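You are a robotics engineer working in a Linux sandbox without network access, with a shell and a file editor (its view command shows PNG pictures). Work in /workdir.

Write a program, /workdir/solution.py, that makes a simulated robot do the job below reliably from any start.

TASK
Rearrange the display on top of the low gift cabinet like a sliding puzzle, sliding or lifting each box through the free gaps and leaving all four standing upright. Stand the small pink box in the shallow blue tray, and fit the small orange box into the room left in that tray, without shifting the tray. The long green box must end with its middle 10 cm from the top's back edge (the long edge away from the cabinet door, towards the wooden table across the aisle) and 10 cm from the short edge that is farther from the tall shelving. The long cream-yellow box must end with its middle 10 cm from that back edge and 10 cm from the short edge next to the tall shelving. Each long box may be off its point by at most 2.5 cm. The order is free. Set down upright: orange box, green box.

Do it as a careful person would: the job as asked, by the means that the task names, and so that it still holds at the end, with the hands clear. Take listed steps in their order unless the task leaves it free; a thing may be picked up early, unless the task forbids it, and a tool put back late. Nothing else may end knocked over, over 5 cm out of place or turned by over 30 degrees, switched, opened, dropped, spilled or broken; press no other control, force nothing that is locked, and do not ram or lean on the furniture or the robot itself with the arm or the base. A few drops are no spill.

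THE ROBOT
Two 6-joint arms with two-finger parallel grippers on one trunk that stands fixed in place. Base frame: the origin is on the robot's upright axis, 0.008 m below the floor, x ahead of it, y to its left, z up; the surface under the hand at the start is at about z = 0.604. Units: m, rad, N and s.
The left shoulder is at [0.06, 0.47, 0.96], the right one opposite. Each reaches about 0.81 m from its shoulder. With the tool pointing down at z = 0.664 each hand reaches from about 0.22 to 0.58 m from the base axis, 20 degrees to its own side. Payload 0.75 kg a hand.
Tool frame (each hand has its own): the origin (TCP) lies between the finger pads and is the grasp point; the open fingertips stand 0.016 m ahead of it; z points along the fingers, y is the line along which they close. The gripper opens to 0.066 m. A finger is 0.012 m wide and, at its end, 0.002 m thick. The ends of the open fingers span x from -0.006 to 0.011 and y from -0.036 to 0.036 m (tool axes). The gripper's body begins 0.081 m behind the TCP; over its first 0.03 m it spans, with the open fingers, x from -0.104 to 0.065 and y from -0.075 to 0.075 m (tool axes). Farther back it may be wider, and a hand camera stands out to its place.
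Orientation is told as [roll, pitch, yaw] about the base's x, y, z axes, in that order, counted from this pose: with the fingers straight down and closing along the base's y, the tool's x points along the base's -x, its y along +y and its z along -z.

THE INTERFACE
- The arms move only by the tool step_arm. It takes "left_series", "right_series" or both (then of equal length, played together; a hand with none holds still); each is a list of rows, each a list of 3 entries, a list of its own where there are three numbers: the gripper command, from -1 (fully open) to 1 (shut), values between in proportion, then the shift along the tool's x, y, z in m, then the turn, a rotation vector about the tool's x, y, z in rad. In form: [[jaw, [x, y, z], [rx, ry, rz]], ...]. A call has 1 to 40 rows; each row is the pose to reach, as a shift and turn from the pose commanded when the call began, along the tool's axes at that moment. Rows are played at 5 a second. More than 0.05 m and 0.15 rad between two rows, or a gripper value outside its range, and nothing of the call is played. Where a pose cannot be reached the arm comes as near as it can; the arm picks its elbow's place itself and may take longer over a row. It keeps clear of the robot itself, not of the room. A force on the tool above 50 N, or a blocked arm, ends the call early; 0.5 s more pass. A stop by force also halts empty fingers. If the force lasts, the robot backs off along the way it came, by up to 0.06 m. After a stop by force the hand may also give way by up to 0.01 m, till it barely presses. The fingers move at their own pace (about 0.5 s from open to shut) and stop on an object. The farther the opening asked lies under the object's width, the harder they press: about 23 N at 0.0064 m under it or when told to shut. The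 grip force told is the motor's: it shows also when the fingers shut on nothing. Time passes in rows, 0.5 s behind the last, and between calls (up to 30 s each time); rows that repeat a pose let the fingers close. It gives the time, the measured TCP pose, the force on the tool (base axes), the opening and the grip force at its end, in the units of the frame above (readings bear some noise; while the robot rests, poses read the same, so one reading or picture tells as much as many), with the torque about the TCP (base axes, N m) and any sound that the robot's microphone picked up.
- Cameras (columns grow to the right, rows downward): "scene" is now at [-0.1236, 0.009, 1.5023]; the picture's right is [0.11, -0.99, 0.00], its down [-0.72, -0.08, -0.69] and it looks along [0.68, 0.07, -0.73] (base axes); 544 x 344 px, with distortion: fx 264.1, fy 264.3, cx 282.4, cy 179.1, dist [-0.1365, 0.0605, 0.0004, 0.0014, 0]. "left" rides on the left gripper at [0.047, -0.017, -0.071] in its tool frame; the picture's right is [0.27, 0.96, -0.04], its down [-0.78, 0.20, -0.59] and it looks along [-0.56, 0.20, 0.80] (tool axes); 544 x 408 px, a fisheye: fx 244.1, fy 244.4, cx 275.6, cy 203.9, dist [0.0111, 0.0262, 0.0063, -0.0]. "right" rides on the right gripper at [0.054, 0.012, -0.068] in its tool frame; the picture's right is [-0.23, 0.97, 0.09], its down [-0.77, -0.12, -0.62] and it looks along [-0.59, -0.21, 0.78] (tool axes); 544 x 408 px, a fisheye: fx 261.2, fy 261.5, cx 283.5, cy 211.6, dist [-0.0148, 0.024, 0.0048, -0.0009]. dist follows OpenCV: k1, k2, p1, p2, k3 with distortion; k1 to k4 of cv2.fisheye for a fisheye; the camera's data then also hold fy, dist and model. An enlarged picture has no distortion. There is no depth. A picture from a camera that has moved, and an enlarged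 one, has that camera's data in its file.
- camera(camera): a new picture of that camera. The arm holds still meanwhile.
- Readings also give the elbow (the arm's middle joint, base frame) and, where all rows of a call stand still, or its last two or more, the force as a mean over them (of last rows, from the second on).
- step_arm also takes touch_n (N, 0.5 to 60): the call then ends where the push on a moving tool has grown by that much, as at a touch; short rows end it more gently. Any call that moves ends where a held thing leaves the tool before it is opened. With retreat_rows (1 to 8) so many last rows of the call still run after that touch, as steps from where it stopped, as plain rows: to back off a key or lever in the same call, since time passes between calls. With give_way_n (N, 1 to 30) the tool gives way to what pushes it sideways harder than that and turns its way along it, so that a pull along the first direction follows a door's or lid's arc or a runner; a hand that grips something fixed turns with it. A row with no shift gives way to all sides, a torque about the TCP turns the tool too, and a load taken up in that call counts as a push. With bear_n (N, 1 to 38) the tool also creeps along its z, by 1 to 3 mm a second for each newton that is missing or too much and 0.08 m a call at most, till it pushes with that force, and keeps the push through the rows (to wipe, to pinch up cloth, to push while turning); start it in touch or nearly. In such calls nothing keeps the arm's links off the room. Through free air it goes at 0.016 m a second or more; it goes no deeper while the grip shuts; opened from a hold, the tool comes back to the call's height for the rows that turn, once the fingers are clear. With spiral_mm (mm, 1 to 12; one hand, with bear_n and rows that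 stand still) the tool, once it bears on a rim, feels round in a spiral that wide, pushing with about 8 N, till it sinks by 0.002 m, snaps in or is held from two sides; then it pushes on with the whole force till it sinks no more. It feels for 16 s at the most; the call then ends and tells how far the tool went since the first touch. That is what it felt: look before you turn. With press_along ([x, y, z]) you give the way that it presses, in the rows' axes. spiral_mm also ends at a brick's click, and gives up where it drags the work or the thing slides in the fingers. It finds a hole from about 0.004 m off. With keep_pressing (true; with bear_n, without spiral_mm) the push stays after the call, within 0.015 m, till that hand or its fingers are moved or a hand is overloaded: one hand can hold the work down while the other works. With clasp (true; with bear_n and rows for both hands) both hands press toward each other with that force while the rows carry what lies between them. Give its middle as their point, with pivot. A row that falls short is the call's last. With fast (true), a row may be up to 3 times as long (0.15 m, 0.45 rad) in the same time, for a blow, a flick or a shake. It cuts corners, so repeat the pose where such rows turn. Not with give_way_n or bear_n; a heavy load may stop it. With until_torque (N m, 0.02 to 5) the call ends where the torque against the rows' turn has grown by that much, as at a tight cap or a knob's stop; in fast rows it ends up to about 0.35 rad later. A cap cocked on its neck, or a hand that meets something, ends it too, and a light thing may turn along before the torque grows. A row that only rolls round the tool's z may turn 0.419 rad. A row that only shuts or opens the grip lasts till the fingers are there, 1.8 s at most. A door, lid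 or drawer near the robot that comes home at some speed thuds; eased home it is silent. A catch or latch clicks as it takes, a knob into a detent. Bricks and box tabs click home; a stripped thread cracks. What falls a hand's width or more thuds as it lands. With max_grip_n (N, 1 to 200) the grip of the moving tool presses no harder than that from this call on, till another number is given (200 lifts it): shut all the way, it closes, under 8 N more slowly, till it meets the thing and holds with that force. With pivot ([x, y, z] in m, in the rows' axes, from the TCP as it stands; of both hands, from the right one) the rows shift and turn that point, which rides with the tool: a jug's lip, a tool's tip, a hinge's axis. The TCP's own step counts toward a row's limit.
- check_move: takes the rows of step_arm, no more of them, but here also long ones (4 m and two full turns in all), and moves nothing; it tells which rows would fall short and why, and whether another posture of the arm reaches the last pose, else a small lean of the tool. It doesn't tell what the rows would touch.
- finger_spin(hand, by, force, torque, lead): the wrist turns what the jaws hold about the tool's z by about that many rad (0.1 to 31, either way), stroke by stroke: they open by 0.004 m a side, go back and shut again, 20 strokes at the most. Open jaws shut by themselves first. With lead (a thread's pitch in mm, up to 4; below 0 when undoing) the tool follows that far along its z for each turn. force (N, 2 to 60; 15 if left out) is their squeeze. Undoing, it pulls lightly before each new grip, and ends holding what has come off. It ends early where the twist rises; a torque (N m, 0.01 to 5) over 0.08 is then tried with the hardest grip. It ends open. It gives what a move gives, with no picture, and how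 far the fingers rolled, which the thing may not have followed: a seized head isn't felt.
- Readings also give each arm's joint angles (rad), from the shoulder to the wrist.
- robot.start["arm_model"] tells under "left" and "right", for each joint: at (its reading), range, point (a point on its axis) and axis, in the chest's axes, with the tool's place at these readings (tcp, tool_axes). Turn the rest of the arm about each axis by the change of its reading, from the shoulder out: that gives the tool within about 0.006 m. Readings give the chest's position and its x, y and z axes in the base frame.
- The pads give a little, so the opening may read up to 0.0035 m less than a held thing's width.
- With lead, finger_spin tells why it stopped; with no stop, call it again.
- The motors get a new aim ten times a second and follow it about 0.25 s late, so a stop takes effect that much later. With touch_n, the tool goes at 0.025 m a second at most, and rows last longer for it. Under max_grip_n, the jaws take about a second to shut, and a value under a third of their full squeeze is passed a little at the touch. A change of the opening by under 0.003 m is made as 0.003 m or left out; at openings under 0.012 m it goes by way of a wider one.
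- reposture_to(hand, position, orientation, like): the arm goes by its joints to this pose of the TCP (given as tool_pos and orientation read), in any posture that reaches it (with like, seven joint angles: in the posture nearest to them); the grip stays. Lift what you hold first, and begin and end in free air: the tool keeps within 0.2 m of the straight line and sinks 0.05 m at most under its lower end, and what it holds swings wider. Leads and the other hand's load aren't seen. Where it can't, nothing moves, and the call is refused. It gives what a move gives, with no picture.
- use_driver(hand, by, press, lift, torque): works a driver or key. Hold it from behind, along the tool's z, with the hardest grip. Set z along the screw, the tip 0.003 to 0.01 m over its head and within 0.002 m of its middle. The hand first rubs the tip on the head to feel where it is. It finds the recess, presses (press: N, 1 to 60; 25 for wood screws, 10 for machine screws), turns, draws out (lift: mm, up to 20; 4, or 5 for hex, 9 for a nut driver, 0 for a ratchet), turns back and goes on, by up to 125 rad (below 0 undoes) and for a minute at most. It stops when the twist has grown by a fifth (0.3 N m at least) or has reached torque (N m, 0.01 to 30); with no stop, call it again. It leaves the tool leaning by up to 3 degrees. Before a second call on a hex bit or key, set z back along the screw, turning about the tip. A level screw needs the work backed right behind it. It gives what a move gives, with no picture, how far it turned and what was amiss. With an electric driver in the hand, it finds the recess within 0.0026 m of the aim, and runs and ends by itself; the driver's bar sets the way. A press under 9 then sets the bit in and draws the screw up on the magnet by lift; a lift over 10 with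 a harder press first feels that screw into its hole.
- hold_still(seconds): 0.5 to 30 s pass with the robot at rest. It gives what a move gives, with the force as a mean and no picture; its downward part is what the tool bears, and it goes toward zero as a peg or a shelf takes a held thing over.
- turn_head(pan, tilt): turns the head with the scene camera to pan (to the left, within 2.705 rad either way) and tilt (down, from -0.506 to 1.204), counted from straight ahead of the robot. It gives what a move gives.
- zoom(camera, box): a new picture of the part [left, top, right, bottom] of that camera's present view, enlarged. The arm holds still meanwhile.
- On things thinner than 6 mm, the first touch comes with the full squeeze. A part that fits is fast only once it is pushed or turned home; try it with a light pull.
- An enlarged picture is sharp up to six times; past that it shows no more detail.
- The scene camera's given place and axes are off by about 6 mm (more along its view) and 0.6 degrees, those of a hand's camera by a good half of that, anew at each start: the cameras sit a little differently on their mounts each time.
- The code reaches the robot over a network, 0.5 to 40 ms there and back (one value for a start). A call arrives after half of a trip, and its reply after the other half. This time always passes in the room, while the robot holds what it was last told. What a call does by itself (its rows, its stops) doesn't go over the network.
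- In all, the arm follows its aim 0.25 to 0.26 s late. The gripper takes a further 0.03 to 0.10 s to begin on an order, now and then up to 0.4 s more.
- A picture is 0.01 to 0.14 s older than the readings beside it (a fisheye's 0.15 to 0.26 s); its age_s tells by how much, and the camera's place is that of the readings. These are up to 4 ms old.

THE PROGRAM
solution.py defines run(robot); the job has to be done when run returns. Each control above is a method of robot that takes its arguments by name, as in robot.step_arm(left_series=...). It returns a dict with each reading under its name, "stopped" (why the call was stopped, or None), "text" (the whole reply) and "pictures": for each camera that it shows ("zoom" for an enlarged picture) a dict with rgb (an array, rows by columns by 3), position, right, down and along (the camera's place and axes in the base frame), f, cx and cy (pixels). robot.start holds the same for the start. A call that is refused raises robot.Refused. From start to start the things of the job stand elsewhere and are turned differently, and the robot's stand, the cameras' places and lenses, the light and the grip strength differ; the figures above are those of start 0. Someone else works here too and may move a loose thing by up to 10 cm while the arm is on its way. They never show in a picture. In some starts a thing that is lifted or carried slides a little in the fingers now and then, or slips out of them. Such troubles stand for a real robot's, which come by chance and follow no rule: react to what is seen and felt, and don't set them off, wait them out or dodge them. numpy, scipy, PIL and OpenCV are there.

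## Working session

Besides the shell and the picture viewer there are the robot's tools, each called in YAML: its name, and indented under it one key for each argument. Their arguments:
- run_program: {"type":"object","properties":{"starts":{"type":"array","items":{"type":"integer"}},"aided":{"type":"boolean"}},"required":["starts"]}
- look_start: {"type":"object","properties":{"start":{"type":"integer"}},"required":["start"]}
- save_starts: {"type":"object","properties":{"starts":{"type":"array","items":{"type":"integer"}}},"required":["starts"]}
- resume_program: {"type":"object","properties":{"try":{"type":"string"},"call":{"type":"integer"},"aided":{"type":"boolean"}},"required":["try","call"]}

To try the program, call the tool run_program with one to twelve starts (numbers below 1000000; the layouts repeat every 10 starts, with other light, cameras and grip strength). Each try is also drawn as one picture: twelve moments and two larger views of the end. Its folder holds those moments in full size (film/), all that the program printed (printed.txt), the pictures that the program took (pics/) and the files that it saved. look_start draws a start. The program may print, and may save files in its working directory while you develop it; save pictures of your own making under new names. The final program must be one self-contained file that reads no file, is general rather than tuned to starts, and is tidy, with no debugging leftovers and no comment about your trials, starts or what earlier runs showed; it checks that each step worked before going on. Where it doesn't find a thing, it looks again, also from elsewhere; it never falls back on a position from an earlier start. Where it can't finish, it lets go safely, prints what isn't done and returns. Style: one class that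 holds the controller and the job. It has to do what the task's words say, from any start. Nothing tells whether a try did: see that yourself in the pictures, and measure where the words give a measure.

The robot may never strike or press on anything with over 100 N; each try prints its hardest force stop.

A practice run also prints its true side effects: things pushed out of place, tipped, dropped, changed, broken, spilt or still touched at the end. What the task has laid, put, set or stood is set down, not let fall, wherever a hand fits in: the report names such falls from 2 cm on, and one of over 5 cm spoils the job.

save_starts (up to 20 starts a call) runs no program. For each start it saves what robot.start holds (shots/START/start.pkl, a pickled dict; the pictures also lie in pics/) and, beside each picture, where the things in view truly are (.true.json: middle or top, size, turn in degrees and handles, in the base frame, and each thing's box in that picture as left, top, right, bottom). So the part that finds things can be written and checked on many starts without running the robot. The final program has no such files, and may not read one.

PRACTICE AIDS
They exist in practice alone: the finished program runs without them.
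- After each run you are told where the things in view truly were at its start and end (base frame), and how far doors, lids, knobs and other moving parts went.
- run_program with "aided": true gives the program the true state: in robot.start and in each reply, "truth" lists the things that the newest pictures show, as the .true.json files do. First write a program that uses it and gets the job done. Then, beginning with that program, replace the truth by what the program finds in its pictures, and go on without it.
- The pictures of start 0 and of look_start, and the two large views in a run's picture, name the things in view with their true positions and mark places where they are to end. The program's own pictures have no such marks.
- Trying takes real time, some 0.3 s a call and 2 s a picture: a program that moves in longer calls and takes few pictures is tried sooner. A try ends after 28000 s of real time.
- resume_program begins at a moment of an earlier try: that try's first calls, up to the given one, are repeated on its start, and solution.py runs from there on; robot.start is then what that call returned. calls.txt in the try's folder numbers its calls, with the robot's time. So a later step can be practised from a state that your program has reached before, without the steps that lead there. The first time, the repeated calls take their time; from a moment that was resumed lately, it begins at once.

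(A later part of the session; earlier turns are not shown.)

```bash
cd /workdir && cat src/e_fit.py && cat src/c_arm.py && cat src/z_dev.py
```

```text
# ---------------------------------------------------------------- fitting the model to pictures

def cube_edges(count=48):
    """Points along the unit cube's edges, with the edge's direction and its two faces' normals."""
    rows, axes = [], np.eye(3)
    for axis, a, b in itertools.product(range(3), (-1, 1), (-1, 1)):
        first, second = a * axes[(axis + 1) % 3], b * axes[(axis + 2) % 3]
        rows += [((first + second) / 2 + t * axes[axis], axes[axis], first, second)
                 for t in np.linspace(-0.46, 0.46, count)]
    return np.array(rows).transpose(1, 0, 2)


EDGES = cube_edges()
BLURS = (20, 12, 7, 4, 2, 1)
FILLING = lattice(np.linspace(-0.47, 0.47, 7), np.linspace(-0.45, 0.45, 4), (-0.45, 0.1, 0.48))


def cast(solids, eye, directions):
    """For each solid, how many lengths of each direction lie between the eye and it."""
    depths = []
    for name, solid in solids.items():
        back = inverse(solid)
        start, step = carry(back, eye[None]), directions @ back[:3, :3].T + 1e-12
        near = (-0.5 * np.sign(step) - start) / step
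        enter, leave = near.max(-1), (near + 1 / np.abs(step)).min(-1)
        hit = (enter < leave) & (enter > 0)
        if name == "tray":
            opening = (np.abs(start + step * enter[..., None])[..., :2] < 0.47).all(-1)
            enter = np.where(opening, leave - 1e-4, enter)
        depths.append(np.where(hit, enter, np.inf))
    return np.array(depths)


def first_hit(solids, eye, directions):
    depths = cast(solids, eye, directions)
    return np.where(np.isinf(depths.min(0)), "room", np.array(list(solids))[depths.argmin(0)])


def outline(view, camera, solids, name):
    """Sample points on the edges of one body that the view should show."""
    points, along, first, second = EDGES
    local = inverse(camera) @ solids[name]
    eye = inverse(local)[:3, 3]
    faces = (first @ eye > 0.5).astype(int) + (second @ eye > 0.5)
    inner = 0.99 * points
    if name == "tray":
        # Its walls flare, so its outline is the rim, less the round corners.
        faces = 1 * ((points[:, 2] > 0.49) & (np.abs(np.sum(points * along, 1)) < 0.38))
        inner = points * (0.99, 0.99, 1)
    if name == "cabinet":
        # At the front, its outline is that of the door, which stands out a little under the top.
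        front = points[:, 1] < -0.49
        faces = faces * (points[:, 2] > 0) * ~(front & ((faces == 2) | (points[:, 2] < 0.49)))
        points = points - np.outer(front, (0, 0.055, 0.019))
    spots = carry(local, points)
    pixels = project(view, spots)
    tangent = project(view, carry(local, points + 1e-3 * along)) - pixels
    speed = np.linalg.norm(tangent, axis=1) + 1e-9
    normal = tangent[:, ::-1] * (1, -1) / speed[:, None]
    normal *= np.sign(np.sum(normal * (pixels - project(view, carry(local, inner))), 1))[:, None]
    spaced = np.diff(np.cumsum(np.minimum(4 * speed, 1)) // 1, prepend=0) > 0
    keep = (faces > 0) & spaced & (spots[:, 2] > 0.3 * np.linalg.norm(spots, axis=1))
    keep &= ((pixels > 3) & (pixels < np.array(view.rgb.shape[1::-1]) - 4)).all(1)
    index = np.flatnonzero(keep)
    others = {k: s for k, s in solids.items() if k != name}
    if others:
        depth = cast(others, camera[:3, 3], spots[index] @ camera[:3, :3].T)
        if name != "cabinet" and "cabinet" in others:
            depth[list(others).index("cabinet")] = np.inf
        index = index[(1 - depth.min(0)) * np.linalg.norm(spots[index], axis=1) < 0.002 * (name != "cabinet")]
    beyond = rays(view, pixels[index] + 3 * normal[index]) @ camera[:3, :3].T
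    return SimpleNamespace(view=view, name=name, points=points[index], pixels=pixels[index],
                           normal=normal[index], crease=faces[index] == 2,
                           behind=first_hit(solids, camera[:3, 3], beyond))


def profile(edge, blur):
    """How much the picture looks like the body's edge at each offset along the samples' normals."""
    view, step = edge.view, max(0.5, blur / 3)
    window = int(round(max(blur, 4) / step))
    reach = 10 + window
    grid = edge.pixels[:, None] + edge.normal[:, None] * step * np.arange(0.5 - reach, reach)[:, None]

    def sample(image):
        return cv2.remap(image, grid.astype(np.float32), None, cv2.INTER_LINEAR)

    def sides(values):
        sums = np.pad(np.cumsum(values, 1), ((0, 0), (1, 0))) / window
        middle = sums[:, window:-window]
        return middle - sums[:, :-2 * window], sums[:, 2 * window:] - middle

    inside, spill = sides(sample(view.maps[edge.name]))
    outside = np.zeros_like(inside)
    for name in set(edge.behind) & set(view.maps):
        chosen = edge.behind == name
        outside[chosen] = sides(sample(view.maps[name]))[1][chosen]
    hidden = sum(sides(sample(view.robot)))
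    score = np.clip(inside - spill, 0, 1) * (0.15 + 0.85 * outside) * ramp(hidden, 0.4, 0.1)
    if blur < 3:
        change = np.linalg.norm(np.diff(sample(view.rgb), axis=1), axis=2)[:, window - 1:1 - window] / step
        peak = (change / (ndimage.maximum_filter1d(change, 5, axis=1) + 1e-6)) ** 4
        crease = 0.5 * inside * spill * ramp(change, 3, 15)
        score = np.where(edge.crease[:, None], crease, 1.5 * score * change / (change + 8)) * peak
    else:
        score = np.where(edge.crease[:, None], 0, score ** 2)
    edge.offsets, edge.score, edge.open = step * np.arange(-10, 11), score, hidden[:, 10] < 0.1


def match(edge, moved, blur):
    """For each sample, the offset of the nearest likely edge and the trust in it."""
    weight = edge.score * np.exp(-0.5 * ((edge.offsets - moved[:, None]) / blur) ** 2)
    total = weight.sum(1) + 1e-9
    return weight @ edge.offsets / total, total / (total + 0.3)


def fit(prior, views, blurs, names):
    """An iterated Kalman step that lays the bodies' edges on the views' edges; gives the belief and the edges."""
    def in_cameras(guess):
        backs = inverse(np.array([true_camera(guess, view) for view in views]))
        return backs[:, None] @ np.array([solid(guess, name) for name in names])

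    belief, probe = variant(prior), variant(prior)
    variances, axes = np.linalg.eigh(prior.cov)
    root = (axes * np.sqrt(np.abs(variances)))[:, variances > 1e-12]
    drift, hessian, edges = np.zeros(root.shape[1]), np.eye(root.shape[1]), []
    for blur in blurs:
        solids, here, nudges = {name: solid(belief, name) for name in belief.found}, in_cameras(belief), []
        for column in root.T:
            probe.mean = belief.mean + 1e-3 * column
            nudges.append(1e3 * (in_cameras(probe) - here))
        nudges, edges, slopes = np.array(nudges), [], []
        for (v, view), (n, name) in itertools.product(enumerate(views), enumerate(names)):
            edge = outline(view, true_camera(belief, view), solids, name)
            if len(edge.points):
                profile(edge, blur)
                beside = project(view, carry(here[v, n], edge.points)[:, None] + 1e-5 * np.eye(3))
                gradient = 1e5 * np.einsum("sij,sj->si", beside - edge.pixels[:, None], edge.normal)
                slopes.append(np.einsum("si,psi->sp", gradient, carry(nudges[:, v, n], edge.points)))
                edges.append(edge)
        if not edges:
            break
        slope, change = np.vstack(slopes), np.zeros(len(drift))
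        for _ in range(8):
            for edge, part in zip(edges, slopes):
                edge.offset, edge.trust = match(edge, part @ change, blur)
            weighted = slope.T * np.concatenate([e.trust for e in edges]) / (4 + blur ** 2)
            hessian = weighted @ slope + np.eye(len(drift))
            change = np.linalg.solve(hessian, weighted @ np.concatenate([e.offset for e in edges]) - drift)
        drift = drift + change
        belief.mean = prior.mean + root @ drift
    belief.cov = root @ inverse(hessian) @ root.T
    return belief, edges


def support(edges, name=None, camera=None):
    """How many outline samples are in plain sight, and the share of them that lies on an edge."""
    trust = [e.trust[e.open & ~e.crease] for e in edges
             if name in (None, e.name) and camera in (None, e.view.camera)]
    trust = np.concatenate(trust + [np.zeros(0)])
    return len(trust), float(np.sum(trust > 0.5) / max(len(trust), 1))


def merit(count, share):
    return count * (share - 0.4)


def best_fit(prior, views, names):
    """Fits from afar and from nearby, since print can lead a coarse fit astray; gives the better of the two."""
    return max((fit(prior, views, blurs, names) for blurs in (BLURS[3:], BLURS)),
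               key=lambda result: merit(*support(result[1])))


def likeness(view, name):
    """A map that is 1 where the picture shows this body, its print included, and negative on the background."""
    own = cv2.morphologyEx(sum(view.maps[n] for n in THINGS if name in (n, "cabinet")), cv2.MORPH_CLOSE, disc(9))
    own = np.maximum(own, ndimage.binary_fill_holes(own > 0.5) * view.maps["room"])
    if name == "cabinet":
        return 0.4 * own + (1 - own) * (view.maps["cabinet"] - view.maps["room"])
    return own - 0.2 * (1 - own) * (view.maps["cabinet"] + view.maps["tray"] + view.maps["room"])


def cover(belief, views, name):
    """How many cells of the pictures should show a thing, and how many more show its colour than what is behind it."""
    solids, area, total = {n: solid(belief, n) for n in belief.found}, 0, 0
    for view in views:
        cells, camera = np.argwhere(view.robot[::5, ::5] == 0) * 5, true_camera(belief, view)
        sights = rays(view, cells[:, ::-1]) @ camera[:3, :3].T
        shown = first_hit(solids, camera[:3, 3], sights) == name
        behind = first_hit({n: s for n, s in solids.items() if n != name}, camera[:3, 3], sights[shown])
        lead = view.maps[name][tuple(cells[shown].T)].sum() - sum(
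            cv2.morphologyEx(view.maps[n], cv2.MORPH_OPEN, disc(3))[tuple(cells[shown][behind == n].T)].sum()
            for n in set(behind) - {"room"})
        # A view from close by counts no more than one from afar.
        weight = min(1, 200 / (len(behind) + 1))
        area, total = area + weight * len(behind), total + weight * lead
    return area, total


def search(belief, views, name, places, lying=False):
    """Seeks a body at these places; gives a belief with its best pose, and that pose's support."""
    yaws = np.radians(np.arange(0, 360 if name == "cabinet" else 180, 12))
    lift, roll = lying * size(belief, name)[1] / 2, lying * np.pi / 2
    solids = solid(belief, name, frame(*places.T, top_height(belief) + lift, yaws[:, None]) @ motion(turn=(roll, 0, 0)))
    score = 0
    for view in views:
        gain = np.pad(cv2.blur(likeness(view, name), (5, 5)), 1)
        pixels = project(view, carry(inverse(true_camera(belief, view)) @ solids, FILLING))
        pixels = np.clip(pixels + 1.5, 0, np.array(gain.shape[::-1]) - 1).astype(int)
        score = score + gain[pixels[..., 1], pixels[..., 0]].mean(-1)
    results, spread = [], DROPPED_SPREAD if name in belief.dropped else SPREADS[name]
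    for turn in np.argsort(-score.max(1))[:len(yaws) // 2]:
        guess = variant(belief, cov=0 * belief.cov, found=[n for n in BODIES if n in (name, *belief.found)])
        place = places[score[turn].argmax()]
        assume(guess, name, (*place, lift + ground(belief, name, place), yaws[turn], roll, 0), spread)
        loosen(guess, "scale", doubt(belief, "scale") * (name not in BOXES))
        guess, edges = fit(guess, views, (12, 7, 4, 2, 2), [name])
        results.append((guess, support(edges)))
    guess, backing = max(results, key=lambda result: merit(*result[1]))
    guess.cov = belief.cov.copy()
    assume(guess, name, entry(guess, name), spread)
    return guess, backing


def places_on_top(belief):
    return carry(solid(belief, "cabinet"), lattice(np.linspace(-0.5, 0.5, 55), np.linspace(-0.6, 0.6, 36), [0]))[:, :2]


def seek_anew(belief, views, name, backing):
    """A belief with another pose of this thing if one fits clearly better, by outline and by colour; else None."""
    if backing[1] > 0.75:
        return None
    guess, new_backing = search(belief, views, name, places_on_top(belief))
    if name in belief.dropped and new_backing[1] < 0.7:
        toppled, (count, share) = search(belief, views, name, places_on_top(belief), lying=True)
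        if merit(count, share - 0.15) > merit(*new_backing):
            guess, new_backing = toppled, (count, share)
    if displacement(belief, guess, name) < 0.008:
        return None
    by_outline = merit(*new_backing) - merit(*backing)
    by_colour = cover(guess, views, name)[1] - max(cover(belief, views, name)[1], 0)
    return guess if by_outline > 6 and by_colour > max(0, 32 - 2 * by_outline) else None


def track(belief, views):
    """Updates a belief from new views; also gives the things that are missing."""
    prior = variant(belief)
    standing, moved, missing = [name for name in THINGS if not is_held(belief, name)], False, []
    loosen(prior, "head", [0.0002] * 6)
    for hand in HANDS:
        assume(prior, hand + " slack", 0)
        loosen(prior, hand + " joints", [0.001] * 6)
    for name in THINGS:
        loosen(prior, name, RESTING_DRIFT if name in standing else HELD_DRIFT)
    # The head's view goes first, so that a thing's move isn't taken for an error of the hand.
    for count in range(len(views)):
        belief, edges = best_fit(prior, views[:count + 1], BODIES)
        for name in standing:
            guess = seek_anew(belief, views[:count + 1], name, support(edges, name))
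            if guess:
                assume(prior, name, entry(guess, name), doubt(guess, name))
                moved = True
    if moved:
        belief = best_fit(prior, views, BODIES)[0]
    for name in standing:
        area, total = cover(belief, views, name)
        if total < -0.25 * area - 8 or doubt(belief, name)[3] > 0.1:
            missing.append(name)
    return belief, missing


# ---------------------------------------------------------------- the arms
# Joints here: the arm's bearing, the upper arm's lean, the elbow's bend, then roll, bend and roll of the wrist.

# How far the command has to lead the first three joints through their friction, going backward and forward.
# The lean needs more for each metre that the hand is out from the shoulder, and for each litre that it carries.
LEADS = ((-0.003, 0.003, -0.011), (0.003, 0.007, 0.002))
SAG_BY_REACH, SAG_BY_LOAD = (0.108, 0.025), (0.013, 0.007)
# A loaded shoulder stalls with a straighter elbow, or if it has to rise by more than this in a row.
LEAST_BEND, MOST_LIFT = 0.58, 0.012


def read_tool(reading, hand):
    turn = Rotation.from_euler("xyz", reading[hand + "_orientation"]).as_rotvec()
    return motion(reading[hand + "_tool_pos"], turn) @ DOWN


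def make_arm(start, hand):
    model, tool = start["arm_model"][hand], read_tool(start, hand)
    point, at, span = (np.array(model[key], float) for key in ("point", "at", "range"))
    upper = point[3] - point[1]
    crook = np.arctan2(upper @ np.cross(model["axis"][1], (0, 0, 1)), upper[2]) - at[1]
    low, high = span[[0, 1, 3, 4, 5, 6]].T + (0, crook, -crook, 0, 0, 0)
    return SimpleNamespace(
        hand=hand, shoulder=point[1] + start["chest position"], upper=np.linalg.norm(upper),
        fore=np.linalg.norm(point[5] - point[3]), tool=np.linalg.norm(model["tcp"] - point[5]),
        limits=(np.maximum(low + 0.03, (-np.pi, -np.pi, LEAST_BEND, -2.0, 0.2, -np.pi)), high - 0.022),
        rest=np.array([at[0] * model["axis"][0][2], -0.15, 1.7, 0, 1.45, 0]),
        mount=inverse(tool) @ camera_pose(start["pictures"][hand]),
        command=tool, jaw=-1.0, leads=np.array(LEADS), tip_shifts=[])


def tool_pose(arm, joints):
    a, b, c, d, e, f = np.moveaxis(joints, -1, 0)
    return (frame(*arm.shoulder, a) @ pitch(b) @ frame(z=arm.upper) @ pitch(c) @ frame(z=arm.fore, yaw=d)
            @ pitch(e) @ frame(z=arm.tool, yaw=f))


def joint_angles(arm, pose):
    """Joints for tool poses, elbow up. Out of reach, the elbow comes out straight."""
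    wrist = pose[..., :3, 3] - arm.tool * pose[..., :3, 2] - arm.shoulder
    bearing = np.arctan2(wrist[..., 1], wrist[..., 0])
    cosine = (np.sum(wrist ** 2, -1) - arm.upper ** 2 - arm.fore ** 2) / (2 * arm.upper * arm.fore)
    bend = np.arccos(np.clip(cosine, -1, 1))
    lean = (np.arctan2(np.hypot(wrist[..., 0], wrist[..., 1]), wrist[..., 2])
            - np.arctan2(arm.fore * np.sin(bend), arm.upper + arm.fore * np.cos(bend)))
    rest = pitch(-lean - bend) @ frame(yaw=-bearing) @ pose
    return np.stack([bearing, lean, bend, np.arctan2(rest[..., 1, 2], rest[..., 0, 2]),
                     np.arccos(np.clip(rest[..., 2, 2], -1, 1)),
                     np.arctan2(rest[..., 2, 1], -rest[..., 2, 0])], -1)


def lowered(arm, pose, depth):
    """A pose that much lower. The millimetres round the touch are the shoulder's alone, so nothing is dragged."""
    near = np.clip(depth, -0.005, 0.005)
    joints = joint_angles(arm, frame(z=near - depth) @ pose)
    joints[1] += near / np.linalg.norm(pose[:2, 3] - arm.shoulder[:2])
    return tool_pose(arm, joints)


# ================================================================ development wrapper
import pickle, time, traceback, copy, builtins
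_DEV = open('dev.txt', 'w')


def print(*a):
    builtins.print(*a, file=_DEV, flush=True)
    if not str(a[0]).startswith((' ', 'STEP', 'clutter')): builtins.print(' '.join(map(str, a))[:700 if 'File' in str(a[0]) else 150])


np.set_printoptions(precision=1, suppress=True, linewidth=250)
_NAME = {'gift': 'cabinet', 'jelly': 'pink', 'coin': 'tray', 'pudding': 'orange', 'butter': 'cream', 'matcha': 'green'}


class _Spy:
    def __init__(self, robot):
        self._r, self.start, self.Refused, self.n, self.truth, self.pics, self.time = robot, robot.start, robot.Refused, 0, {}, [], 0

    def __getattr__(self, name):
        def call(**k):
            self.n += 1
            r = getattr(self._r, name)(**k)
            self.time = r.get('time', self.time)
            for t in r.get('truth', []):
                if t['name'].split()[0] in _NAME and 'door' not in t['name']: self.truth[_NAME[t['name'].split()[0]]] = t
            for key, p in r['pictures'].items(): self.pics.append((self.n, key, p))
            for line in r['text'].split('\n'):
                if 'time' in r and not line.startswith(('left', 'right', 'time', 'chest', 'head')): print('   TEXT', self.n, line)
            return r
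        return call


class _Dev(DisplayJob):
    log = []
    drives = []

    def look(self):
        before = copy.deepcopy(self.belief); n = len(self.robot.pics); t = time.process_time()
        global track
        plain = track
        def spy(b, views):
            r = plain(b, views); self.edges = fit(r[0], views, (1,), BODIES)[1]; self.moved = [(n, round(1e3 * displacement(b, r[0], n))) for n in THINGS if not is_held(b, n) and displacement(b, r[0], n) > 0.012]; return r
        track = spy
        try: out = super().look()
        finally: track = plain
        b, T = self.belief, self.robot.truth
        self.log.append(dict(n=self.robot.n, before=before, after=copy.deepcopy(b), pics=self.robot.pics[n:], palettes=copy.deepcopy(self.palettes), arm=copy.deepcopy(self.active), truth=dict(T), reading={k: v for k, v in self.reading.items() if k != 'pictures'}))
        s = ' '.join('%s %d/%d' % (k[:3], 100 * support(self.edges, k)[1], support(self.edges, k)[0]) for k in BODIES)
        extra = ''
        if self.active:
            extra = ' hand %d/%d slack %s' % (100 * support(self.edges, None, self.active.hand)[1], support(self.edges, None, self.active.hand)[0], entry(b, self.active.hand + ' slack') * 1e3)
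        if b.held:
            g = held_grasp(b); extra += ' HELD %s depth %.1f lean %.1f side %.1f twist %.1f gap %.1f' % (g[:2, 3] * 1e3, (size(b, b.held.name)[2] - g[2, 3]) * 1e3, np.degrees(np.arcsin(g[2, 0])), np.degrees(g[2, 1]), np.degrees(g[0, 1]), 1e3 * (b.held.gap - b.held.width))
        print('  look%d #%d t%.0f cpu%.1f' % (len(self.log) - 1, self.robot.n, self.robot.time, time.process_time() - t), s, extra, '' if out else 'MOVED %s MISSING %s' % (self.moved, self.missing), self.errors())
        return out

    def errors(self):
        b, T, out = self.belief, self.robot.truth, ''
        if len(T) < 6: return out
        base = frame(*T['cabinet']['top'], np.radians(T['cabinet']['yaw']))
        d = {n: solid(b, n)[:3, 3] - T[n]['centre'] for n in THINGS}; m = np.median(list(d.values()), 0)
        for n in THINGS:
            if np.abs(d[n] - m).max() > 0.004 or T[n]['tilt'] > 2: out += ' ERR %s %s tilt %s' % (n, (d[n] - m) * 1e3, T[n]['tilt'])
        return out

    def drive(self, arm, path, free=True):
        q0, leads = self.joints(arm), arm.leads.copy()
        super().drive(arm, path, free)
        e = tool_pose(arm, self.joints(arm)) - tool_pose(arm, path[-1])
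        self.drives.append(dict(n=self.robot.n, hand=arm.hand, q0=q0, path=path, q=self.joints(arm), cmd=joint_angles(arm, arm.command), leads=leads, free=free, held=self.belief.held and self.belief.held.name))
        print('      drive #%d' % self.robot.n, arm.hand[0], len(path), '' if free else 'DOWN', 'err', e[:3, 3] * 1e3, 'dq', (path[-1] - self.joints(arm)) * 1e3, 'F', self.reading[arm.hand + '_force'])

    def set_jaws(self, arm, gap):
        super().set_jaws(arm, gap)
        print('      jaws #%d %.1f -> %.1f, %.1f N' % (self.robot.n, gap * 1e3, self.gap(arm) * 1e3, self.reading[arm.hand + '_grasp_force']))

    def clutter(self, turned):
        c = super().clutter(turned); print('clutter', round(turned, 2), round(float(c), 3)); return c

    def step(self, m):
        print('STEP', m.name, 'DETOUR' * m.detour, m.arm.hand, 'held' if self.belief.held else 'free', 'lean %.0f' % np.degrees(np.arcsin(m.grasp[2, 0])), 'grasp', m.grasp[:3, 3] * 1e3, 'goal', m.goal[:3] * 1e3, '%.0f' % np.degrees(m.goal[3]), 'vias', len(m.route) - 2, 'cost %.2f' % m.cost)
        super().step(m)


def run(robot):
    job = _Dev(_Spy(robot)); t = time.time()
    try:
        job.run()
    except BaseException:
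        print(traceback.format_exc()[-600:])
    b = job.belief
    print('END real %.0f looks %d' % (time.time() - t, len(job.log)))
    print(' tips', [(len(a.tip_shifts), tip_frame(b, a)[:3, 3] * 1e3, entry(b, a.hand + ' mount')[:3] * -1e3) for a in job.arms])
    pickle.dump(dict(looks=job.log, drives=job.drives, start=robot.start, pics=job.robot.pics[:12]), open('log.pkl', 'wb'))
```

```bash
cd /workdir && cat src/b_vision.py && cat lg.sh ed.py t24.py exp1.py build.sh
```

```text
# ---------------------------------------------------------------- pictures

def camera_pose(picture):
    return np.vstack([np.column_stack([picture[k] for k in ("right", "down", "along", "position")]), (0, 0, 0, 1)])


def project(view, points):
    """Pixels of points that are given in the camera's frame."""
    if view.fisheye is None:
        flat = points[..., :2] / np.maximum(points[..., 2:], 1e-3)
    else:
        radius = np.linalg.norm(points[..., :2], axis=-1, keepdims=True) + 1e-9
        angle = np.arctan2(radius, points[..., 2:])
        flat = points[..., :2] / radius * angle * np.polyval(view.fisheye, np.minimum(angle, 1.5) ** 2)
    return flat * view.focus + view.centre


def rays(view, pixels):
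    flat = (np.asarray(pixels, float) - view.centre) / view.focus
    if view.fisheye is None:
        return np.concatenate([flat, np.ones_like(flat[..., :1])], -1)
    radius = np.linalg.norm(flat, axis=-1, keepdims=True) + 1e-9
    table = np.linspace(0, 1.5, 100)
    angle = np.interp(radius, table * np.polyval(view.fisheye, table ** 2), table)
    return np.concatenate([flat / radius * np.sin(angle), np.cos(angle)], -1)


def disc(radius):
    return cv2.getStructuringElement(cv2.MORPH_ELLIPSE, (2 * radius + 1,) * 2)


def commonest(chroma, guess, spread):
    """The densest colour near a guess, or the guess if there is none."""
    near = chroma[np.linalg.norm(chroma - guess, axis=1) < spread]
    if len(near) < 300:
        return np.array(guess, np.float32)
    bins = [np.linspace(g - spread, g + spread, 31) for g in guess]
    density = ndimage.gaussian_filter(np.histogram2d(*near.T, bins)[0], 1.5)
    peak = np.unravel_index(density.argmax(), density.shape)
    return np.array([b[i] + spread / 30 for b, i in zip(bins, peak)], np.float32)


def hue_of(chroma):
    return (np.degrees(np.arctan2(chroma[..., 1], chroma[..., 0])) - 5) % 360 + 5


def chroma_of(rgb):
    return -np.diff(np.log(rgb + 8), axis=-1)


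def roughness(rgb, radius):
    return cv2.morphologyEx(np.log(rgb[..., 1] + 8), cv2.MORPH_GRADIENT, disc(radius))


def bare_view(picture):
    """A picture with its camera's pose and lens."""
    fisheye = np.r_[np.array(picture["dist"])[::-1], 1.0] if picture.get("model") == "fisheye" else None
    return SimpleNamespace(rgb=cv2.GaussianBlur(np.asarray(picture["rgb"], np.float32), (0, 0), 0.8),
                           pose=camera_pose(picture), centre=np.array([picture["cx"], picture["cy"]]),
                           focus=np.array([picture["f"], picture.get("fy", picture["f"])]), fisheye=fisheye)


def plain_pixels(picture):
    """The colours of a picture's bright and even pixels: of all, and of those that look down within reach."""
    view = bare_view(picture)
    light = view.rgb.mean(2)
    plain = (roughness(view.rgb, 2) < 0.11) & (light > 0.55 * np.percentile(light, 90))
    eye, sights = view.pose[:3, 3], rays(view, np.argwhere(plain)[:, ::-1]) @ view.pose[:3, :3].T
    spots = eye + sights * (SIZES["cabinet"][2] - eye[2]) / np.minimum(sights[:, 2:], -1e-3)
    return view.rgb[plain], view.rgb[plain][np.linalg.norm(spots[:, :2], axis=1) < 0.9]


def find_palette(pictures):
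    """How one camera shows the grey floor and the cabinet's wood."""
    everywhere, near = map(np.vstack, zip(*map(plain_pixels, pictures)))
    grey = commonest(chroma_of(everywhere), (0.0, -0.03), 0.22)
    # Where wood fills most of the view, the floor is the cooler of two common colours.
    cooler = commonest(chroma_of(everywhere), grey - WOOD, 0.11)
    if np.mean(np.linalg.norm(chroma_of(everywhere) - cooler, axis=1) < 0.03) > 0.08:
        grey = cooler
    wood = commonest(chroma_of(near), grey + 1.15 * WOOD, 0.145)
    wooden = near[np.linalg.norm(chroma_of(near) - wood, axis=1) < 0.04]
    level = np.percentile((wooden if len(wooden) > 300 else everywhere).mean(1), 75)
    return SimpleNamespace(grey=grey, wood=wood - grey, level=level)


def make_view(camera, picture, palette):
    """A picture with its lens, and for each body a map of the pixels that have its colour."""
    view = SimpleNamespace(camera=camera, **vars(bare_view(picture)))
    vividness = np.sqrt(np.linalg.norm(palette.wood) / np.linalg.norm(WOOD))
    chroma, wood = (chroma_of(view.rgb) - palette.grey) / vividness, palette.wood / vividness
    strength, light = np.linalg.norm(chroma, axis=2), view.rgb.mean(2) / palette.level
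    # Shade deepens the wood's colour, and bright light pales the orange box's.
    warmth = chroma @ wood / (wood @ wood)
    excess = warmth - np.interp(light, (0.5, 0.8, 1.0), (2.0, 1.7, 1.45))
    redness = chroma @ np.array([wood[1], -wood[0]]) / np.linalg.norm(wood)
    leeway = np.interp(light, (0.6, 1.0), (0.1, 0.05))
    wooden = (ramp(redness - leeway, 0.015, -0.015) * ramp(redness, -0.065, -0.035)
              * ramp(warmth, 0.35, 0.65) * ramp(excess, 0.15, -0.15))
    dark = light < np.select([(strength < 0.16) & (wooden < 0.5), strength < 0.25], (0.47, 0.33), 0.2)
    view.robot = cv2.morphologyEx(dark.astype(np.uint8), cv2.MORPH_OPEN, disc(2)).astype(np.float32)
    hue = np.interp(hue_of(chroma - 0.15 * wood), (5, hue_of(wood), 95, 365), (5, WOOD_HUE, 95, 365))
    maps = {name: ramp(hue, low - 3, low + 3) * ramp(hue, high + 3, high - 3) * (1 - wooden)
            * ramp(strength, 0.75 * least, 1.25 * least) for name, (low, high, least) in COLOURS.items()}
    # Where green blends into the wood, it passes through the hue of cream.
    blend = maps["cream"] * cv2.dilate(cv2.morphologyEx(maps["green"], cv2.MORPH_OPEN, disc(1)), disc(2))
    maps["green"], maps["cream"], maps["cabinet"] = maps["green"] + blend, maps["cream"] - blend, wooden
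    maps["room"] = np.clip(1 - sum(maps.values()), 0, 1)
    view.maps = {name: (m * (1 - view.robot)).astype(np.float32) for name, m in maps.items()}
    return view


def fingertip_shift(view, mount, gap):
    """How far the fingertips lie from where the camera's given mount puts them, if they show clearly."""
    labels = cv2.connectedComponents(view.robot.astype(np.uint8))[1]
    dark, parts, sights = np.argwhere(labels)[:, ::-1], labels[labels > 0], []
    tips = lattice([0.008], [-gap / 2 - 0.0005, gap / 2 + 0.0005], [0.016])
    for side, tip in zip((-1, 1), tips):
        marks = tip + np.array([(0, 0, 0), (0.002, -0.001 * side, 0.001), (0, 0.008 * side, -0.03)])
        here, ahead, root = project(view, carry(inverse(mount), marks))
        near = np.linalg.norm(dark - here, axis=1) < 50
        finger = dark[near & (parts == parts[np.linalg.norm(dark - root, axis=1).argmin()])] if near.any() else []
        if len(finger) < 50:
            return None
        end = finger[np.argsort(finger @ (ahead - here))[-3:]].mean(0)
        if np.linalg.norm(end - here) > 45:
            return None
        sights.append(mount[:3, :3] @ rays(view, end))
    lengths = np.linalg.lstsq(np.transpose(sights) * (-1, 1), tips[1] - tips[0], rcond=None)[0]
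    shifts = mount[:3, 3] + lengths[:, None] * sights - tips
    return shifts.mean(0) if np.linalg.norm(shifts[1] - shifts[0]) < 0.0015 else None
#!/bin/sh
# lg.sh run pattern before after
f=$(ls runs/$1/dev.txt runs/$1/*/dev.txt 2>/dev/null | head -1)
sed -e 's/slack \[[^]]*\]//' -e 's/cpu[0-9.]* //' -e 's/ dq \[[^]]*\]//' -e 's/  */ /g' $f | grep -m1 -B$3 -A$4 -e "$2" | cut -c1-${5:-230}
def sub(f,*pairs):
    import glob
    p=glob.glob(f'/workdir/src/{f}_*.py')[0]; s=open(p).read()
    for a,b in zip(pairs[::2],pairs[1::2]):
        assert s.count(a)==1,(s.count(a),a)
        s=s.replace(a,b)
    open(p,'w').write(s)
import re,glob,numpy as np,sys
for f in sorted(glob.glob('runs/%s*/dev.txt'%sys.argv[1])):
    out=[]; name=None; F=None
    for line in open(f):
        m=re.match(r'STEP (\w+) .*free .*grasp \[\s*(\S+)\s+(\S+)\s+(\S+)\s*\]',line)
        if m: name=m[1]
        m=re.search(r'jaws #\d+ 0.0 -> (\S+), (\S+) N',line)
        if m: F=m[2]; out.append('%s %s:'%(name[0],F))
        m=re.search(r'HELD .* depth (\S+) lean',line)
        if m and out: out[-1]+=' %d'%round(float(m[1]))
        if line.startswith('Trouble') and 'left the tool' in line: out[-1]+=' OUT'
    print(f[5:8],f[14:16],' | '.join(out))


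_R = np.random.default_rng(int(abs(time.time() * 1000)) % 2 ** 31)
GRIP_FORCE = float(_R.choice([4, 4, 12, 16, 23]))
_step = _Dev.step


def _dropping(self, move):
    b = self.belief
    if b.held and move.name in SMALL and not hasattr(self, 'once') and not move.detour:
        self.once = True
        spots = np.vstack([np.linspace(a, c, 40) for a, c in zip(move.route, move.route[1:])])
        inside = (size(b, 'tray')[:2] / 2 - np.abs(inverse(foot(b, 'tray')) @ frame(*spots.T))[:, :2, 3]).min(1)
        want = _R.uniform(-0.03, 0.03); k = int(np.argmax(inside > want))
        self.glide(move.arm, *frame(*np.vstack([move.route[:k // 40 + 1], spots[k]]).T) @ move.grasp)
        print('FORCED DROP', move.name, 'inside %.0f' % (want * 1e3), 'grip', GRIP_FORCE)
        self.set_jaws(move.arm, 0.06)
        raise RuntimeError('test')
    _step(self, move)


_Dev.step = _dropping
#!/bin/sh
cd /workdir; if [ "$1" = final ]; then cat src/[a-y]_*.py > solution.py; else cat src/[a-z]_*.py > solution.py; fi; python3 -m py_compile solution.py && wc -l solution.py
```

```bash
cd /workdir && ./lg.sh 025_start50 "left the tool" 8 8; echo ------; ./lg.sh 025_start54 "left the tool" 8 8; echo ------; python3 t24.py '02[2-5]'
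```

```text
 look9 #54 t98 cab 98/168 tra 79/74 pin 84/69 ora 91/90 gre 80/90 cre 67/162 hand 81/311 
STEP cream right free lean -10 grasp [ 0. 0. 97.4] goal [493.4 -92.2 599.7] 91 vias 0 cost 0.37
 jaws #55 62.4 -> 62.0, 0.1 N
 drive #56 r 5 err [-0.6 -1.2 -1. ] F [1.3, 0.3, 5.6]
 look10 #58 t106 cab 99/138 tra 84/57 pin 76/73 ora 89/83 gre 80/81 cre 72/162 hand 82/267 
 drive #59 r 5 err [-0.3 1. -0.1] F [-8.5, -8.4, 7.8]
 look11 #61 t110 cab 97/99 tra 80/45 pin 75/68 ora 73/71 gre 80/73 cre 65/140 hand 64/168 
 jaws #62 0.0 -> 47.2, 5.4 N
 TEXT 63 stopped in row 16 (right hand): the held thing left the tool; the commanded pose is now the measured one
Trouble: step_arm stopped: stopped in row 16 (right hand): the held thing left the tool; the commanded pose is now the measured one
 drive #64 r 1 DOWN err [1. 1.8 4.2] F [2.8, 2.8, -8.1]
line 429, in cast
 back = inverse(solid)
 File "solution.py", line 62, in inverse
 return np.linalg.inv(pose)
 ~~~~~~~~~~~~~^^^^^^
------
 look16 #83 t127 cab 99/122 tra 70/40 pin 84/71 ora 78/66 gre 81/160 cre 53/69 hand 83/296 
STEP green left free lean 0 grasp [ 0. 0. 106.8] goal [437.9 252.1 633.5] 86 vias 0 cost 0.20
 jaws #84 66.3 -> 66.0, 0.0 N
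 drive #85 l 6 err [ 0.7 -0.8 0.9] F [4.9, -2.3, 4.8]
 look17 #87 t134 cab 98/98 tra 63/33 pin 93/66 ora 70/62 gre 86/153 cre 57/61 hand 84/269 
 drive #88 l 5 err [-0.8 1.1 -0.4] F [-7.8, 2.9, 6.5]
 look18 #90 t140 cab 100/93 tra 43/23 pin 92/57 ora 57/57 gre 85/134 cre 47/36 hand 80/205 
 jaws #91 0.0 -> 48.6, 5.5 N
 TEXT 92 stopped in row 14 (left hand): the held thing left the tool; the commanded pose is now the measured one
Trouble: step_arm stopped: stopped in row 14 (left hand): the held thing left the tool; the commanded pose is now the measured one
 drive #93 l 1 DOWN err [ 1.6 -0.9 5.5] F [5.2, -2.2, -8.1]
line 429, in cast
 back = inverse(solid)
 File "solution.py", line 62, in inverse
 return np.linalg.inv(pose)
 ~~~~~~~~~~~~~^^^^^^
------
022 12 p 5.1: 20 20 19 | g 6.3: 19 19 19 | c 7.2: 20 26 13 13 | o 6.4: 20 20 20 | c 7.9: 17 17 17
022 16 p 5.6: 20 20 20 | g 5.1: 19 18 19 | c 6.8: 7 7 7 | o 5.8: 18 18 19
022 22 p 4.6: 19 10 10 | g 6.6: 18 18 18 | c 5.2: 19 14 14 | o 6.2: 18 17 17
022 26 p 4.7: 17 17 17 | g 6.9: 17 11 11 | c 6.5: 7 7 7 | o 5.4: 16 16 16
022 30 p 5.6: 11 2 1 | o 6.3: 19 19 19 | g 5.0: -6 -6 -6 | c 6.2: 17 17 18
022 31 p 7.7: 19 18 18 | o 6.4: 9 9 9 | g 7.2: 17 18 17 | c 6.2: 19 19 19
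022 32 p 6.2: 20 12 11 | g 6.1: 18 18 18 | c 7.3: OUT | c 7.5: 23 23 23 | o 6.1: 18 18 18
022 33 g 4.4: 18 18 18 | o 6.1: 7 7 7 | p 6.7: 6 6 7 | c 7.4: 19 19 19
022 35 o 5.5: 8 9 9 | p 6.2: 7 4 3 | g 6.5: 18 18 19 | c 7.4: 18 11 11
022 36 
022 37 g 5.9: 18 18 18 | c 7.0: 19 19 19 | o 5.8: 19 1 -4 -4 -4 -4 -4 -4 -4 -2 -4 -2 -2 -4 -9 -10 -10 -9 -5 -5 -5 -6 -7 -7 -6 -7
022 39 g 5.9: 18 10 11 | c 7.8: 3 3 3 | p 5.1: 18 18 18 | o 5.9: 17 17 17
023 34 p 6.1: 20 14 14 | o 5.3: 20 19 18 | g 7.0: 20 21 20 | c 6.6: 19 19 19
023 36 p 6.1: 15 15 15 | g 6.1: 19 19 19 | c 6.5: 7 8 7 | o 5.7: 19 20 19
023 37 g 6.7: 17 18 18 | c 7.2: 18 19 19 | o 5.8: 17 17 17 | p 6.6: 19 19 19
023 38 g 7.0: 19 20 19 | o 6.6: 8 8 8 | p 6.2: 16 16 16 | c 7.2: 18 18 18
023 40 p 5.0: 19 19 19 | o 5.5: -4 -4 -4 | g 5.5: 18 19 19 | c 6.1: 19 19 20
023 41 c 6.9: 19 OUT | c 6.3: -5 -6 -5 | p 6.6: 20 20 20 | o 5.2: 8 8 8 | g 4.9: 17 12 12
023 42 p 4.8: 19 17 18 | g 5.3: 17 16 16 | c 7.8: 18 18 18 | o 5.4: 8 7 8
023 43 g 4.8: 18 19 19 | p 6.0: 7 5 5 | o 6.5: 8 8 8 | c 7.1: 19 19 19
023 45 o 5.2: 8 7 8 | p 5.6: 9 -12 -12 | g 7.0: 18 18 18 | c 7.9: 11 11 11
023 46 p 5.9: 18 18 18 | g 4.7: 19 18 18 | c 6.8: 9 9 9 | o 4.7: 18 13 13
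023 47 g 5.0: 20 19 19 | c 7.4: 20 20 21 | o 5.8: 19 18 18 | p 5.7: 18 18 18
023 49 g 6.9: 19 19 19 | c 7.6: 19 19 19 | p 6.2: 19 19 18 | o 6.4: 19 19 19
024 31 p 11.2: 17 | p 14.0: 12 6 6 | o 12.4: 18 15 15 | g 13.1: 16 OUT | g 13.4: 19 19 19 | c 13.6: 18 18 18
024 34 p 13.0: 8 | p 14.1: 23 26 27 | o 12.7: 18 18 18 | g 14.0: 18 18 18 | c 13.0: 0 OUT | c 13.7: OUT | c 13.4: 17 17 17
024 40 p 13.5: 20 | p 14.3: 16 13 13 | o 14.1: 19 19 19 | g 15.1: 18 18 18 | c 15.1: 18 18 19
024 42 p 9.9: 19 | p 9.5: 19 19 19 | g 9.7: 17 17 17 | c 10.1: 19 12 12 | o 9.5: 16 16 16
024 43 g 13.0: 18 18 18 | p 13.7: 8 | o 13.3: 10 9 10 | c 15.2: 20 20 20
024 45 o 4.0: 8 | o 3.4: -2 OUT | o 10.2: 16 17 | p 3.6: 8 4 4 | g 2.8: -6 OUT | g 2.5: 17 17 17 | c 4.9: 19 19 19
024 46 p 3.2: 20 | p 2.8: 1 1 1 | g 5.5: 19 19 19 | c 4.4: 9 6 6 | o 2.5: 20 17 16
024 49 g 3.4: 18 19 19 | c 5.9: 5 4 4 | p 3.1: 19 | p 3.8: 20 19 19 | o 3.3: -16 -16 -16
025 44 p 4.6: 19 19 19 | o 5.5: 18 18 18 | g 5.2: 17 13 14 | c 5.5: 17 18 18
025 48 o 4.5: 10 10 10 | p 3.9: 19 19 19 | g 6.3: 18 17 18 | c 7.4: -3 -3 -3
025 50 p 5.3: 20 20 20 | c 5.4: OUT
025 51 g 4.5: 18 18 18 | c 7.7: 21 20 20 | o 4.4: 7 8 8 | p 4.3: 19 19 19
025 52 p 5.8: 18 18 18 | g 5.2: 17 17 17 | c 5.9: 19 19 19 | o 5.3: 18 18 18
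025 53 g 5.0: 17 17 17 | p 4.8: 9 9 9 | o 4.7: 8 8 8 | c 6.5: 20 19 19
025 54 p 6.1: 16 16 16 | o 5.5: 19 19 19 | g 5.5: OUT
025 55 o 4.7: 8 8 8 | p 5.8: 8 8 8 | g 4.9: 17 17 17 | c 5.3: 18 18 18
025 56 p 4.9: 20 19 19 | g 5.6: 17 17 17 | c 4.6: 9 4 2 | o 6.3: 16 16 16
025 57 g 4.8: -14 -15 -15 OUT | g 4.8: -11 -11 -14 | c 5.8: 19 19 19 | o 5.1: 18 18 17 | p 4.9: 11 -4 -4 0 | p 5.0: 7 6 6
025 58 p 4.7: 18 18 18 | o 5.8: 18 13 12 | g 6.6: 18 18 17 | c 6.4: 18 18 18
025 59 g 4.7: 18 18 19 | c 7.7: -5 -5 -5 | p 4.0: 18 19 18 | o 5.1: 19 13 13
```

```bash
cd /workdir && ./lg.sh 025_start57 "STEP pink" 0 45 260
```

```text
STEP pink left free lean -30 grasp [-20. 0. 89.6] goal [571.7 117.1 603.8] 11 vias 2 cost 2.53
 drive #135 l 22 err [-0.4 -2. -1.5] F [11.3, -12.5, -7.2]
 look29 #137 t226 cab 99/123 tra 80/25 pin 95/93 ora 80/31 gre 87/104 cre 78/74 hand 95/181 
STEP pink left free lean -30 grasp [-20. 0. 89.6] goal [571.9 117.2 604.3] 11 vias 2 cost 2.26
 jaws #138 57.6 -> 58.2, 0.2 N
 drive #139 l 6 err [-0.5 -0.2 -1.2] F [-7.6, 9.6, 6.5]
 look30 #141 t230 cab 99/105 tra 80/20 pin 97/115 ora 97/38 gre 84/75 cre 78/74 hand 98/194 
 drive #142 l 5 err [ 0.3 0. -0.4] F [-8.3, 9.0, 7.2]
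 look31 #144 t233 cab 98/88 tra 84/26 pin 89/141 ora 89/47 gre 80/52 cre 77/74 hand 90/187 
 jaws #145 0.0 -> 37.5, 4.9 N
 drive #146 l 3 err [ 0.5 -0.5 -0.2] F [9.3, -12.0, -13.2]
 look32 #148 t240 cab 97/95 tra 85/21 pin 92/125 ora 100/43 gre 84/73 cre 78/74 hand 93/194 HELD [-20.3 -0.3] depth 11.3 lean -34.1 side 0.1 twist -0.3 gap -5.3 ERR pink [ 0.3 -0.7 0.3] tilt 5
STEP pink left held lean -34 grasp [-20.3 -0.3 96.3] goal [572.1 117.2 604.7] 11 vias 2 cost 0.91
 drive #149 l 24 err [0.3 1.2 0.3] F [-14.3, 13.9, 6.9]
 look33 #151 t247 cab 100/83 tra 76/39 pin 60/90 ora 82/68 gre 82/102 cre 82/92 hand 75/220 HELD [-27.3 -0.8] depth -3.6 lean -55.4 side -0.1 twist -0.3 gap -5.3 MOVED [('tray', 51), ('orange', 20)] MISSING [] ERR tray [4.9 2. 0. ] tilt 0 ERR pink [17.4 1.8 2.
STEP pink DETOUR left held lean -55 grasp [-27.3 -0.8 111.1] goal [466.6 121.6 601.1] 0 vias 0 cost 3.12
 drive #152 l 12 err [0.5 1.8 0. ] F [6.6, -10.5, -13.8]
 look34 #154 t258 cab 97/91 tra 81/32 pin 64/73 ora 85/48 gre 90/112 cre 70/117 hand 76/258 HELD [-21.4 -0.8] depth -3.8 lean -56.6 side -0.1 twist -0.4 gap -5.3 ERR pink [7.4 0. 8.3] tilt 19
STEP pink DETOUR left held lean -57 grasp [-21.4 -0.8 111.4] goal [466.5 121.4 600.7] 0 vias 0 cost 3.01
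 drive #155 l 3 err [ 2.5 -3.5 7.3] F [-7.4, 9.2, 15.2]
 drive #156 l 1 err [ 1.8 -1.2 5.4] F [1.2, -0.8, 8.7]
 drive #157 l 1 err [ 0.3 -1.5 3.4] F [-6.2, 9.4, 13.5]
 drive #158 l 1 err [-0.4 -1.3 0.4] F [-3.8, 2.5, 11.5]
 look35 #160 t265 cab 100/82 tra 81/32 pin 92/64 ora 84/51 gre 95/117 cre 85/122 hand 93/247 HELD [-23.5 -0.6] depth 0.4 lean -70.5 side -0.2 twist -0.2 gap -5.3 ERR pink [0.3 0. 0.6] tilt 17
 drive #161 l 4 err [-0.6 0.2 -0.9] F [-5.1, 7.6, 12.7]
 drive #162 l 1 DOWN err [-0.2 -2.2 2.1] F [-1.3, -2.1, 8.6]
 jaws #163 54.6 -> 54.3, 0.0 N
 drive #164 l 10 err [-0.6 -0.9 0.9] F [5.6, -9.9, -11.7]
 look36 #166 t273 cab 100/70 tra 100/3 pin 75/24 ora 73/34 gre 89/55 cre 78/74 hand 77/58 MOVED [('pink', 30)] MISSING [] 
STEP pink left free lean -30 grasp [ 0. 0. 99.5] goal [583.3 134. 604.5] 113 vias 2 cost 3.89
 drive #167 l 22 err [0.3 0.8 1.1] F [-1.1, -1.2, -8.5]
 look37 #169 t280 cab 99/108 tra 90/53 pin 88/71 ora 82/67 gre 86/138 cre 78/116 hand 88/270 
STEP pink left free lean -30 grasp [ 0. 0. 99.5] goal [582.7 133.8 604.7] 113 vias 2 cost 3.36
 jaws #170 56.9 -> 57.3, 0.1 N
 drive #171 l 6 err [-1.6 2.8 -5.4] F [-7.4, 8.6, 6.7]
 drive #172 l 1 err [-0.1 0.8 -0.5] F [0.9, 0.7, -9.6]
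 look38 #174 t286 cab 99/101 tra 91/36 pin 86/99 ora 85/49 gre 84/114 cre 65/129 hand 82/297 
 drive #175 l 5 err [-0.3 1.5 -3.3] F [-6.0, 8.0, 8.3]
 drive #176 l 1 err [ 0.2 -0. 0.1] F [7.1, -9.0, -11.1]
 look39 #178 t290 cab 97/86 tra 100/8 pin 92/118 ora 71/39 gre 85/92 cre 70/110 hand 86/225 
 jaws #179 0.0 -> 37.2, 5.0 N
 drive #180 l 3 err [-1.1 -0.3 -0. ] F [9.2, -11.7, -13.1]
 look40 #182 t298 cab 98/97 tra 88/9 pin 90/101 ora 94/19 gre 83/111 cre 72/124 hand 86/238 HELD [-0.3 0.5] depth 6.6 lean -30.3 side -0.0 twist -0.1 gap -4.8 
STEP pink left held lean -30 grasp [ -0.3 0.5 101. ] goal [582.8 133.7 604.8] 113 vias 2 cost 2.10
 drive #183 l 21 err [ 0.1 1.3 -1.2] F [16.5, -8.9, -8.7]
 look41 #185 t306 cab 100/93 tra 67/37 pin 96/89 ora 86/81 gre 85/67 cre 78/119 hand 92/177 HELD [-0.8 0.5] depth 6.5 lean -30.2 side 0.1 twist -0.0 gap -4.8 
```

```bash
cd /workdir && ls runs/024_start31; for s in 31 34 40 42 43 45; do echo "== $s"; cat runs/024_start$s/printed.txt | head -5; grep -A2 -E "jaws #[0-9]+ 0.0" runs/024_start$s/dev.txt | grep -oE "jaws.*|gap -?[0-9.]+" | tr '\n' ' '; echo; done
```

```text
calls.txt
dev.txt
film
film.png
log.pkl
pics
printed.txt
solution.py
== 31
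FORCED DROP pink inside 18 grip 16.0
Trouble: test
Trouble: something isn't where it was
Trouble: step_arm stopped: stopped in row 8 (left hand): the held thing left the tool; the commanded pose is now the measured one
END real 723 looks 45
jaws #39 0.0 -> 30.8, 11.2 N gap -12.8 jaws #74 0.0 -> 28.0, 14.0 N gap -9.9 jaws #100 0.0 -> 31.1, 12.4 N gap -12.3 jaws #128 0.0 -> 38.1, 13.1 N gap -8.1 jaws #148 0.0 -> 38.1, 13.4 N gap -5.7 jaws #178 0.0 -> 45.1, 13.6 N gap -0.5 
== 34
FORCED DROP pink inside 1 grip 16.0
Trouble: test
Trouble: something isn't where it was
Trouble: step_arm stopped: stopped in row 6 (left hand): the held thing left the tool; the commanded pose is now the measured one
Trouble: step_arm stopped: stopped in row 15 (left hand): the held thing left the tool; the commanded pose is now the measured one
jaws #35 0.0 -> 31.6, 13.0 N gap -17.3 jaws #70 0.0 -> 28.8, 14.1 N gap -12.0 jaws #100 0.0 -> 31.4, 12.7 N gap -17.6 jaws #127 0.0 -> 43.4, 14.0 N gap -9.3 jaws #153 0.0 -> 49.8, 13.0 N gap -0.9 jaws #171 0.0 -> 49.8, 13.7 N jaws #186 0.0 -> 49.8, 13.4 N gap -0.9 
== 40
FORCED DROP pink inside -27 grip 16.0
Trouble: test
END real 548 looks 35
jaws #36 0.0 -> 31.5, 13.5 N gap -13.0 jaws #54 0.0 -> 30.0, 14.3 N gap -10.7 jaws #81 0.0 -> 31.1, 14.1 N gap -14.5 jaws #108 0.0 -> 40.1, 15.1 N gap -8.5 jaws #136 0.0 -> 46.6, 15.1 N gap 0.1 
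== 42
FORCED DROP pink inside 19 grip 12.0
Trouble: test
Trouble: something isn't where it was
END real 763 looks 38
jaws #35 0.0 -> 36.3, 9.9 N gap -6.8 jaws #65 0.0 -> 36.7, 9.5 N gap -7.2 jaws #97 0.0 -> 43.5, 9.7 N gap -4.4 jaws #125 0.0 -> 47.3, 10.1 N gap 0.6 jaws #154 0.0 -> 36.7, 9.5 N gap -6.8 
== 43
FORCED DROP pink inside -11 grip 16.0
Trouble: test
Not done: the pink box doesn't stand in its place.
END real 703 looks 29
jaws #36 0.0 -> 39.7, 13.0 N gap -6.9 jaws #64 0.0 -> 31.0, 13.7 N gap -12.7 jaws #86 0.0 -> 32.6, 13.3 N gap -9.2 jaws #115 0.0 -> 45.1, 15.2 N gap -0.8 
== 45
FORCED DROP orange inside 6 grip 4.0
Trouble: test
Trouble: step_arm stopped: stopped in row 21 (left hand): the held thing left the tool; the commanded pose is now the measured one
Trouble: step_arm stopped: stopped in row 1 (left hand): the held thing left the tool; the commanded pose is now the measured one
END real 894 looks 46
jaws #36 0.0 -> 37.7, 4.0 N gap -5.2 jaws #59 0.0 -> 37.4, 3.4 N gap -5.9 jaws #86 0.0 -> 35.0, 10.2 N gap -6.6 jaws #111 0.0 -> 37.2, 3.6 N gap -4.5 jaws #140 0.0 -> 44.9, 2.8 N gap -1.3 jaws #157 0.0 -> 45.1, 2.5 N gap -3.3 jaws #188 0.0 -> 46.8, 4.9 N gap 1.1 
```

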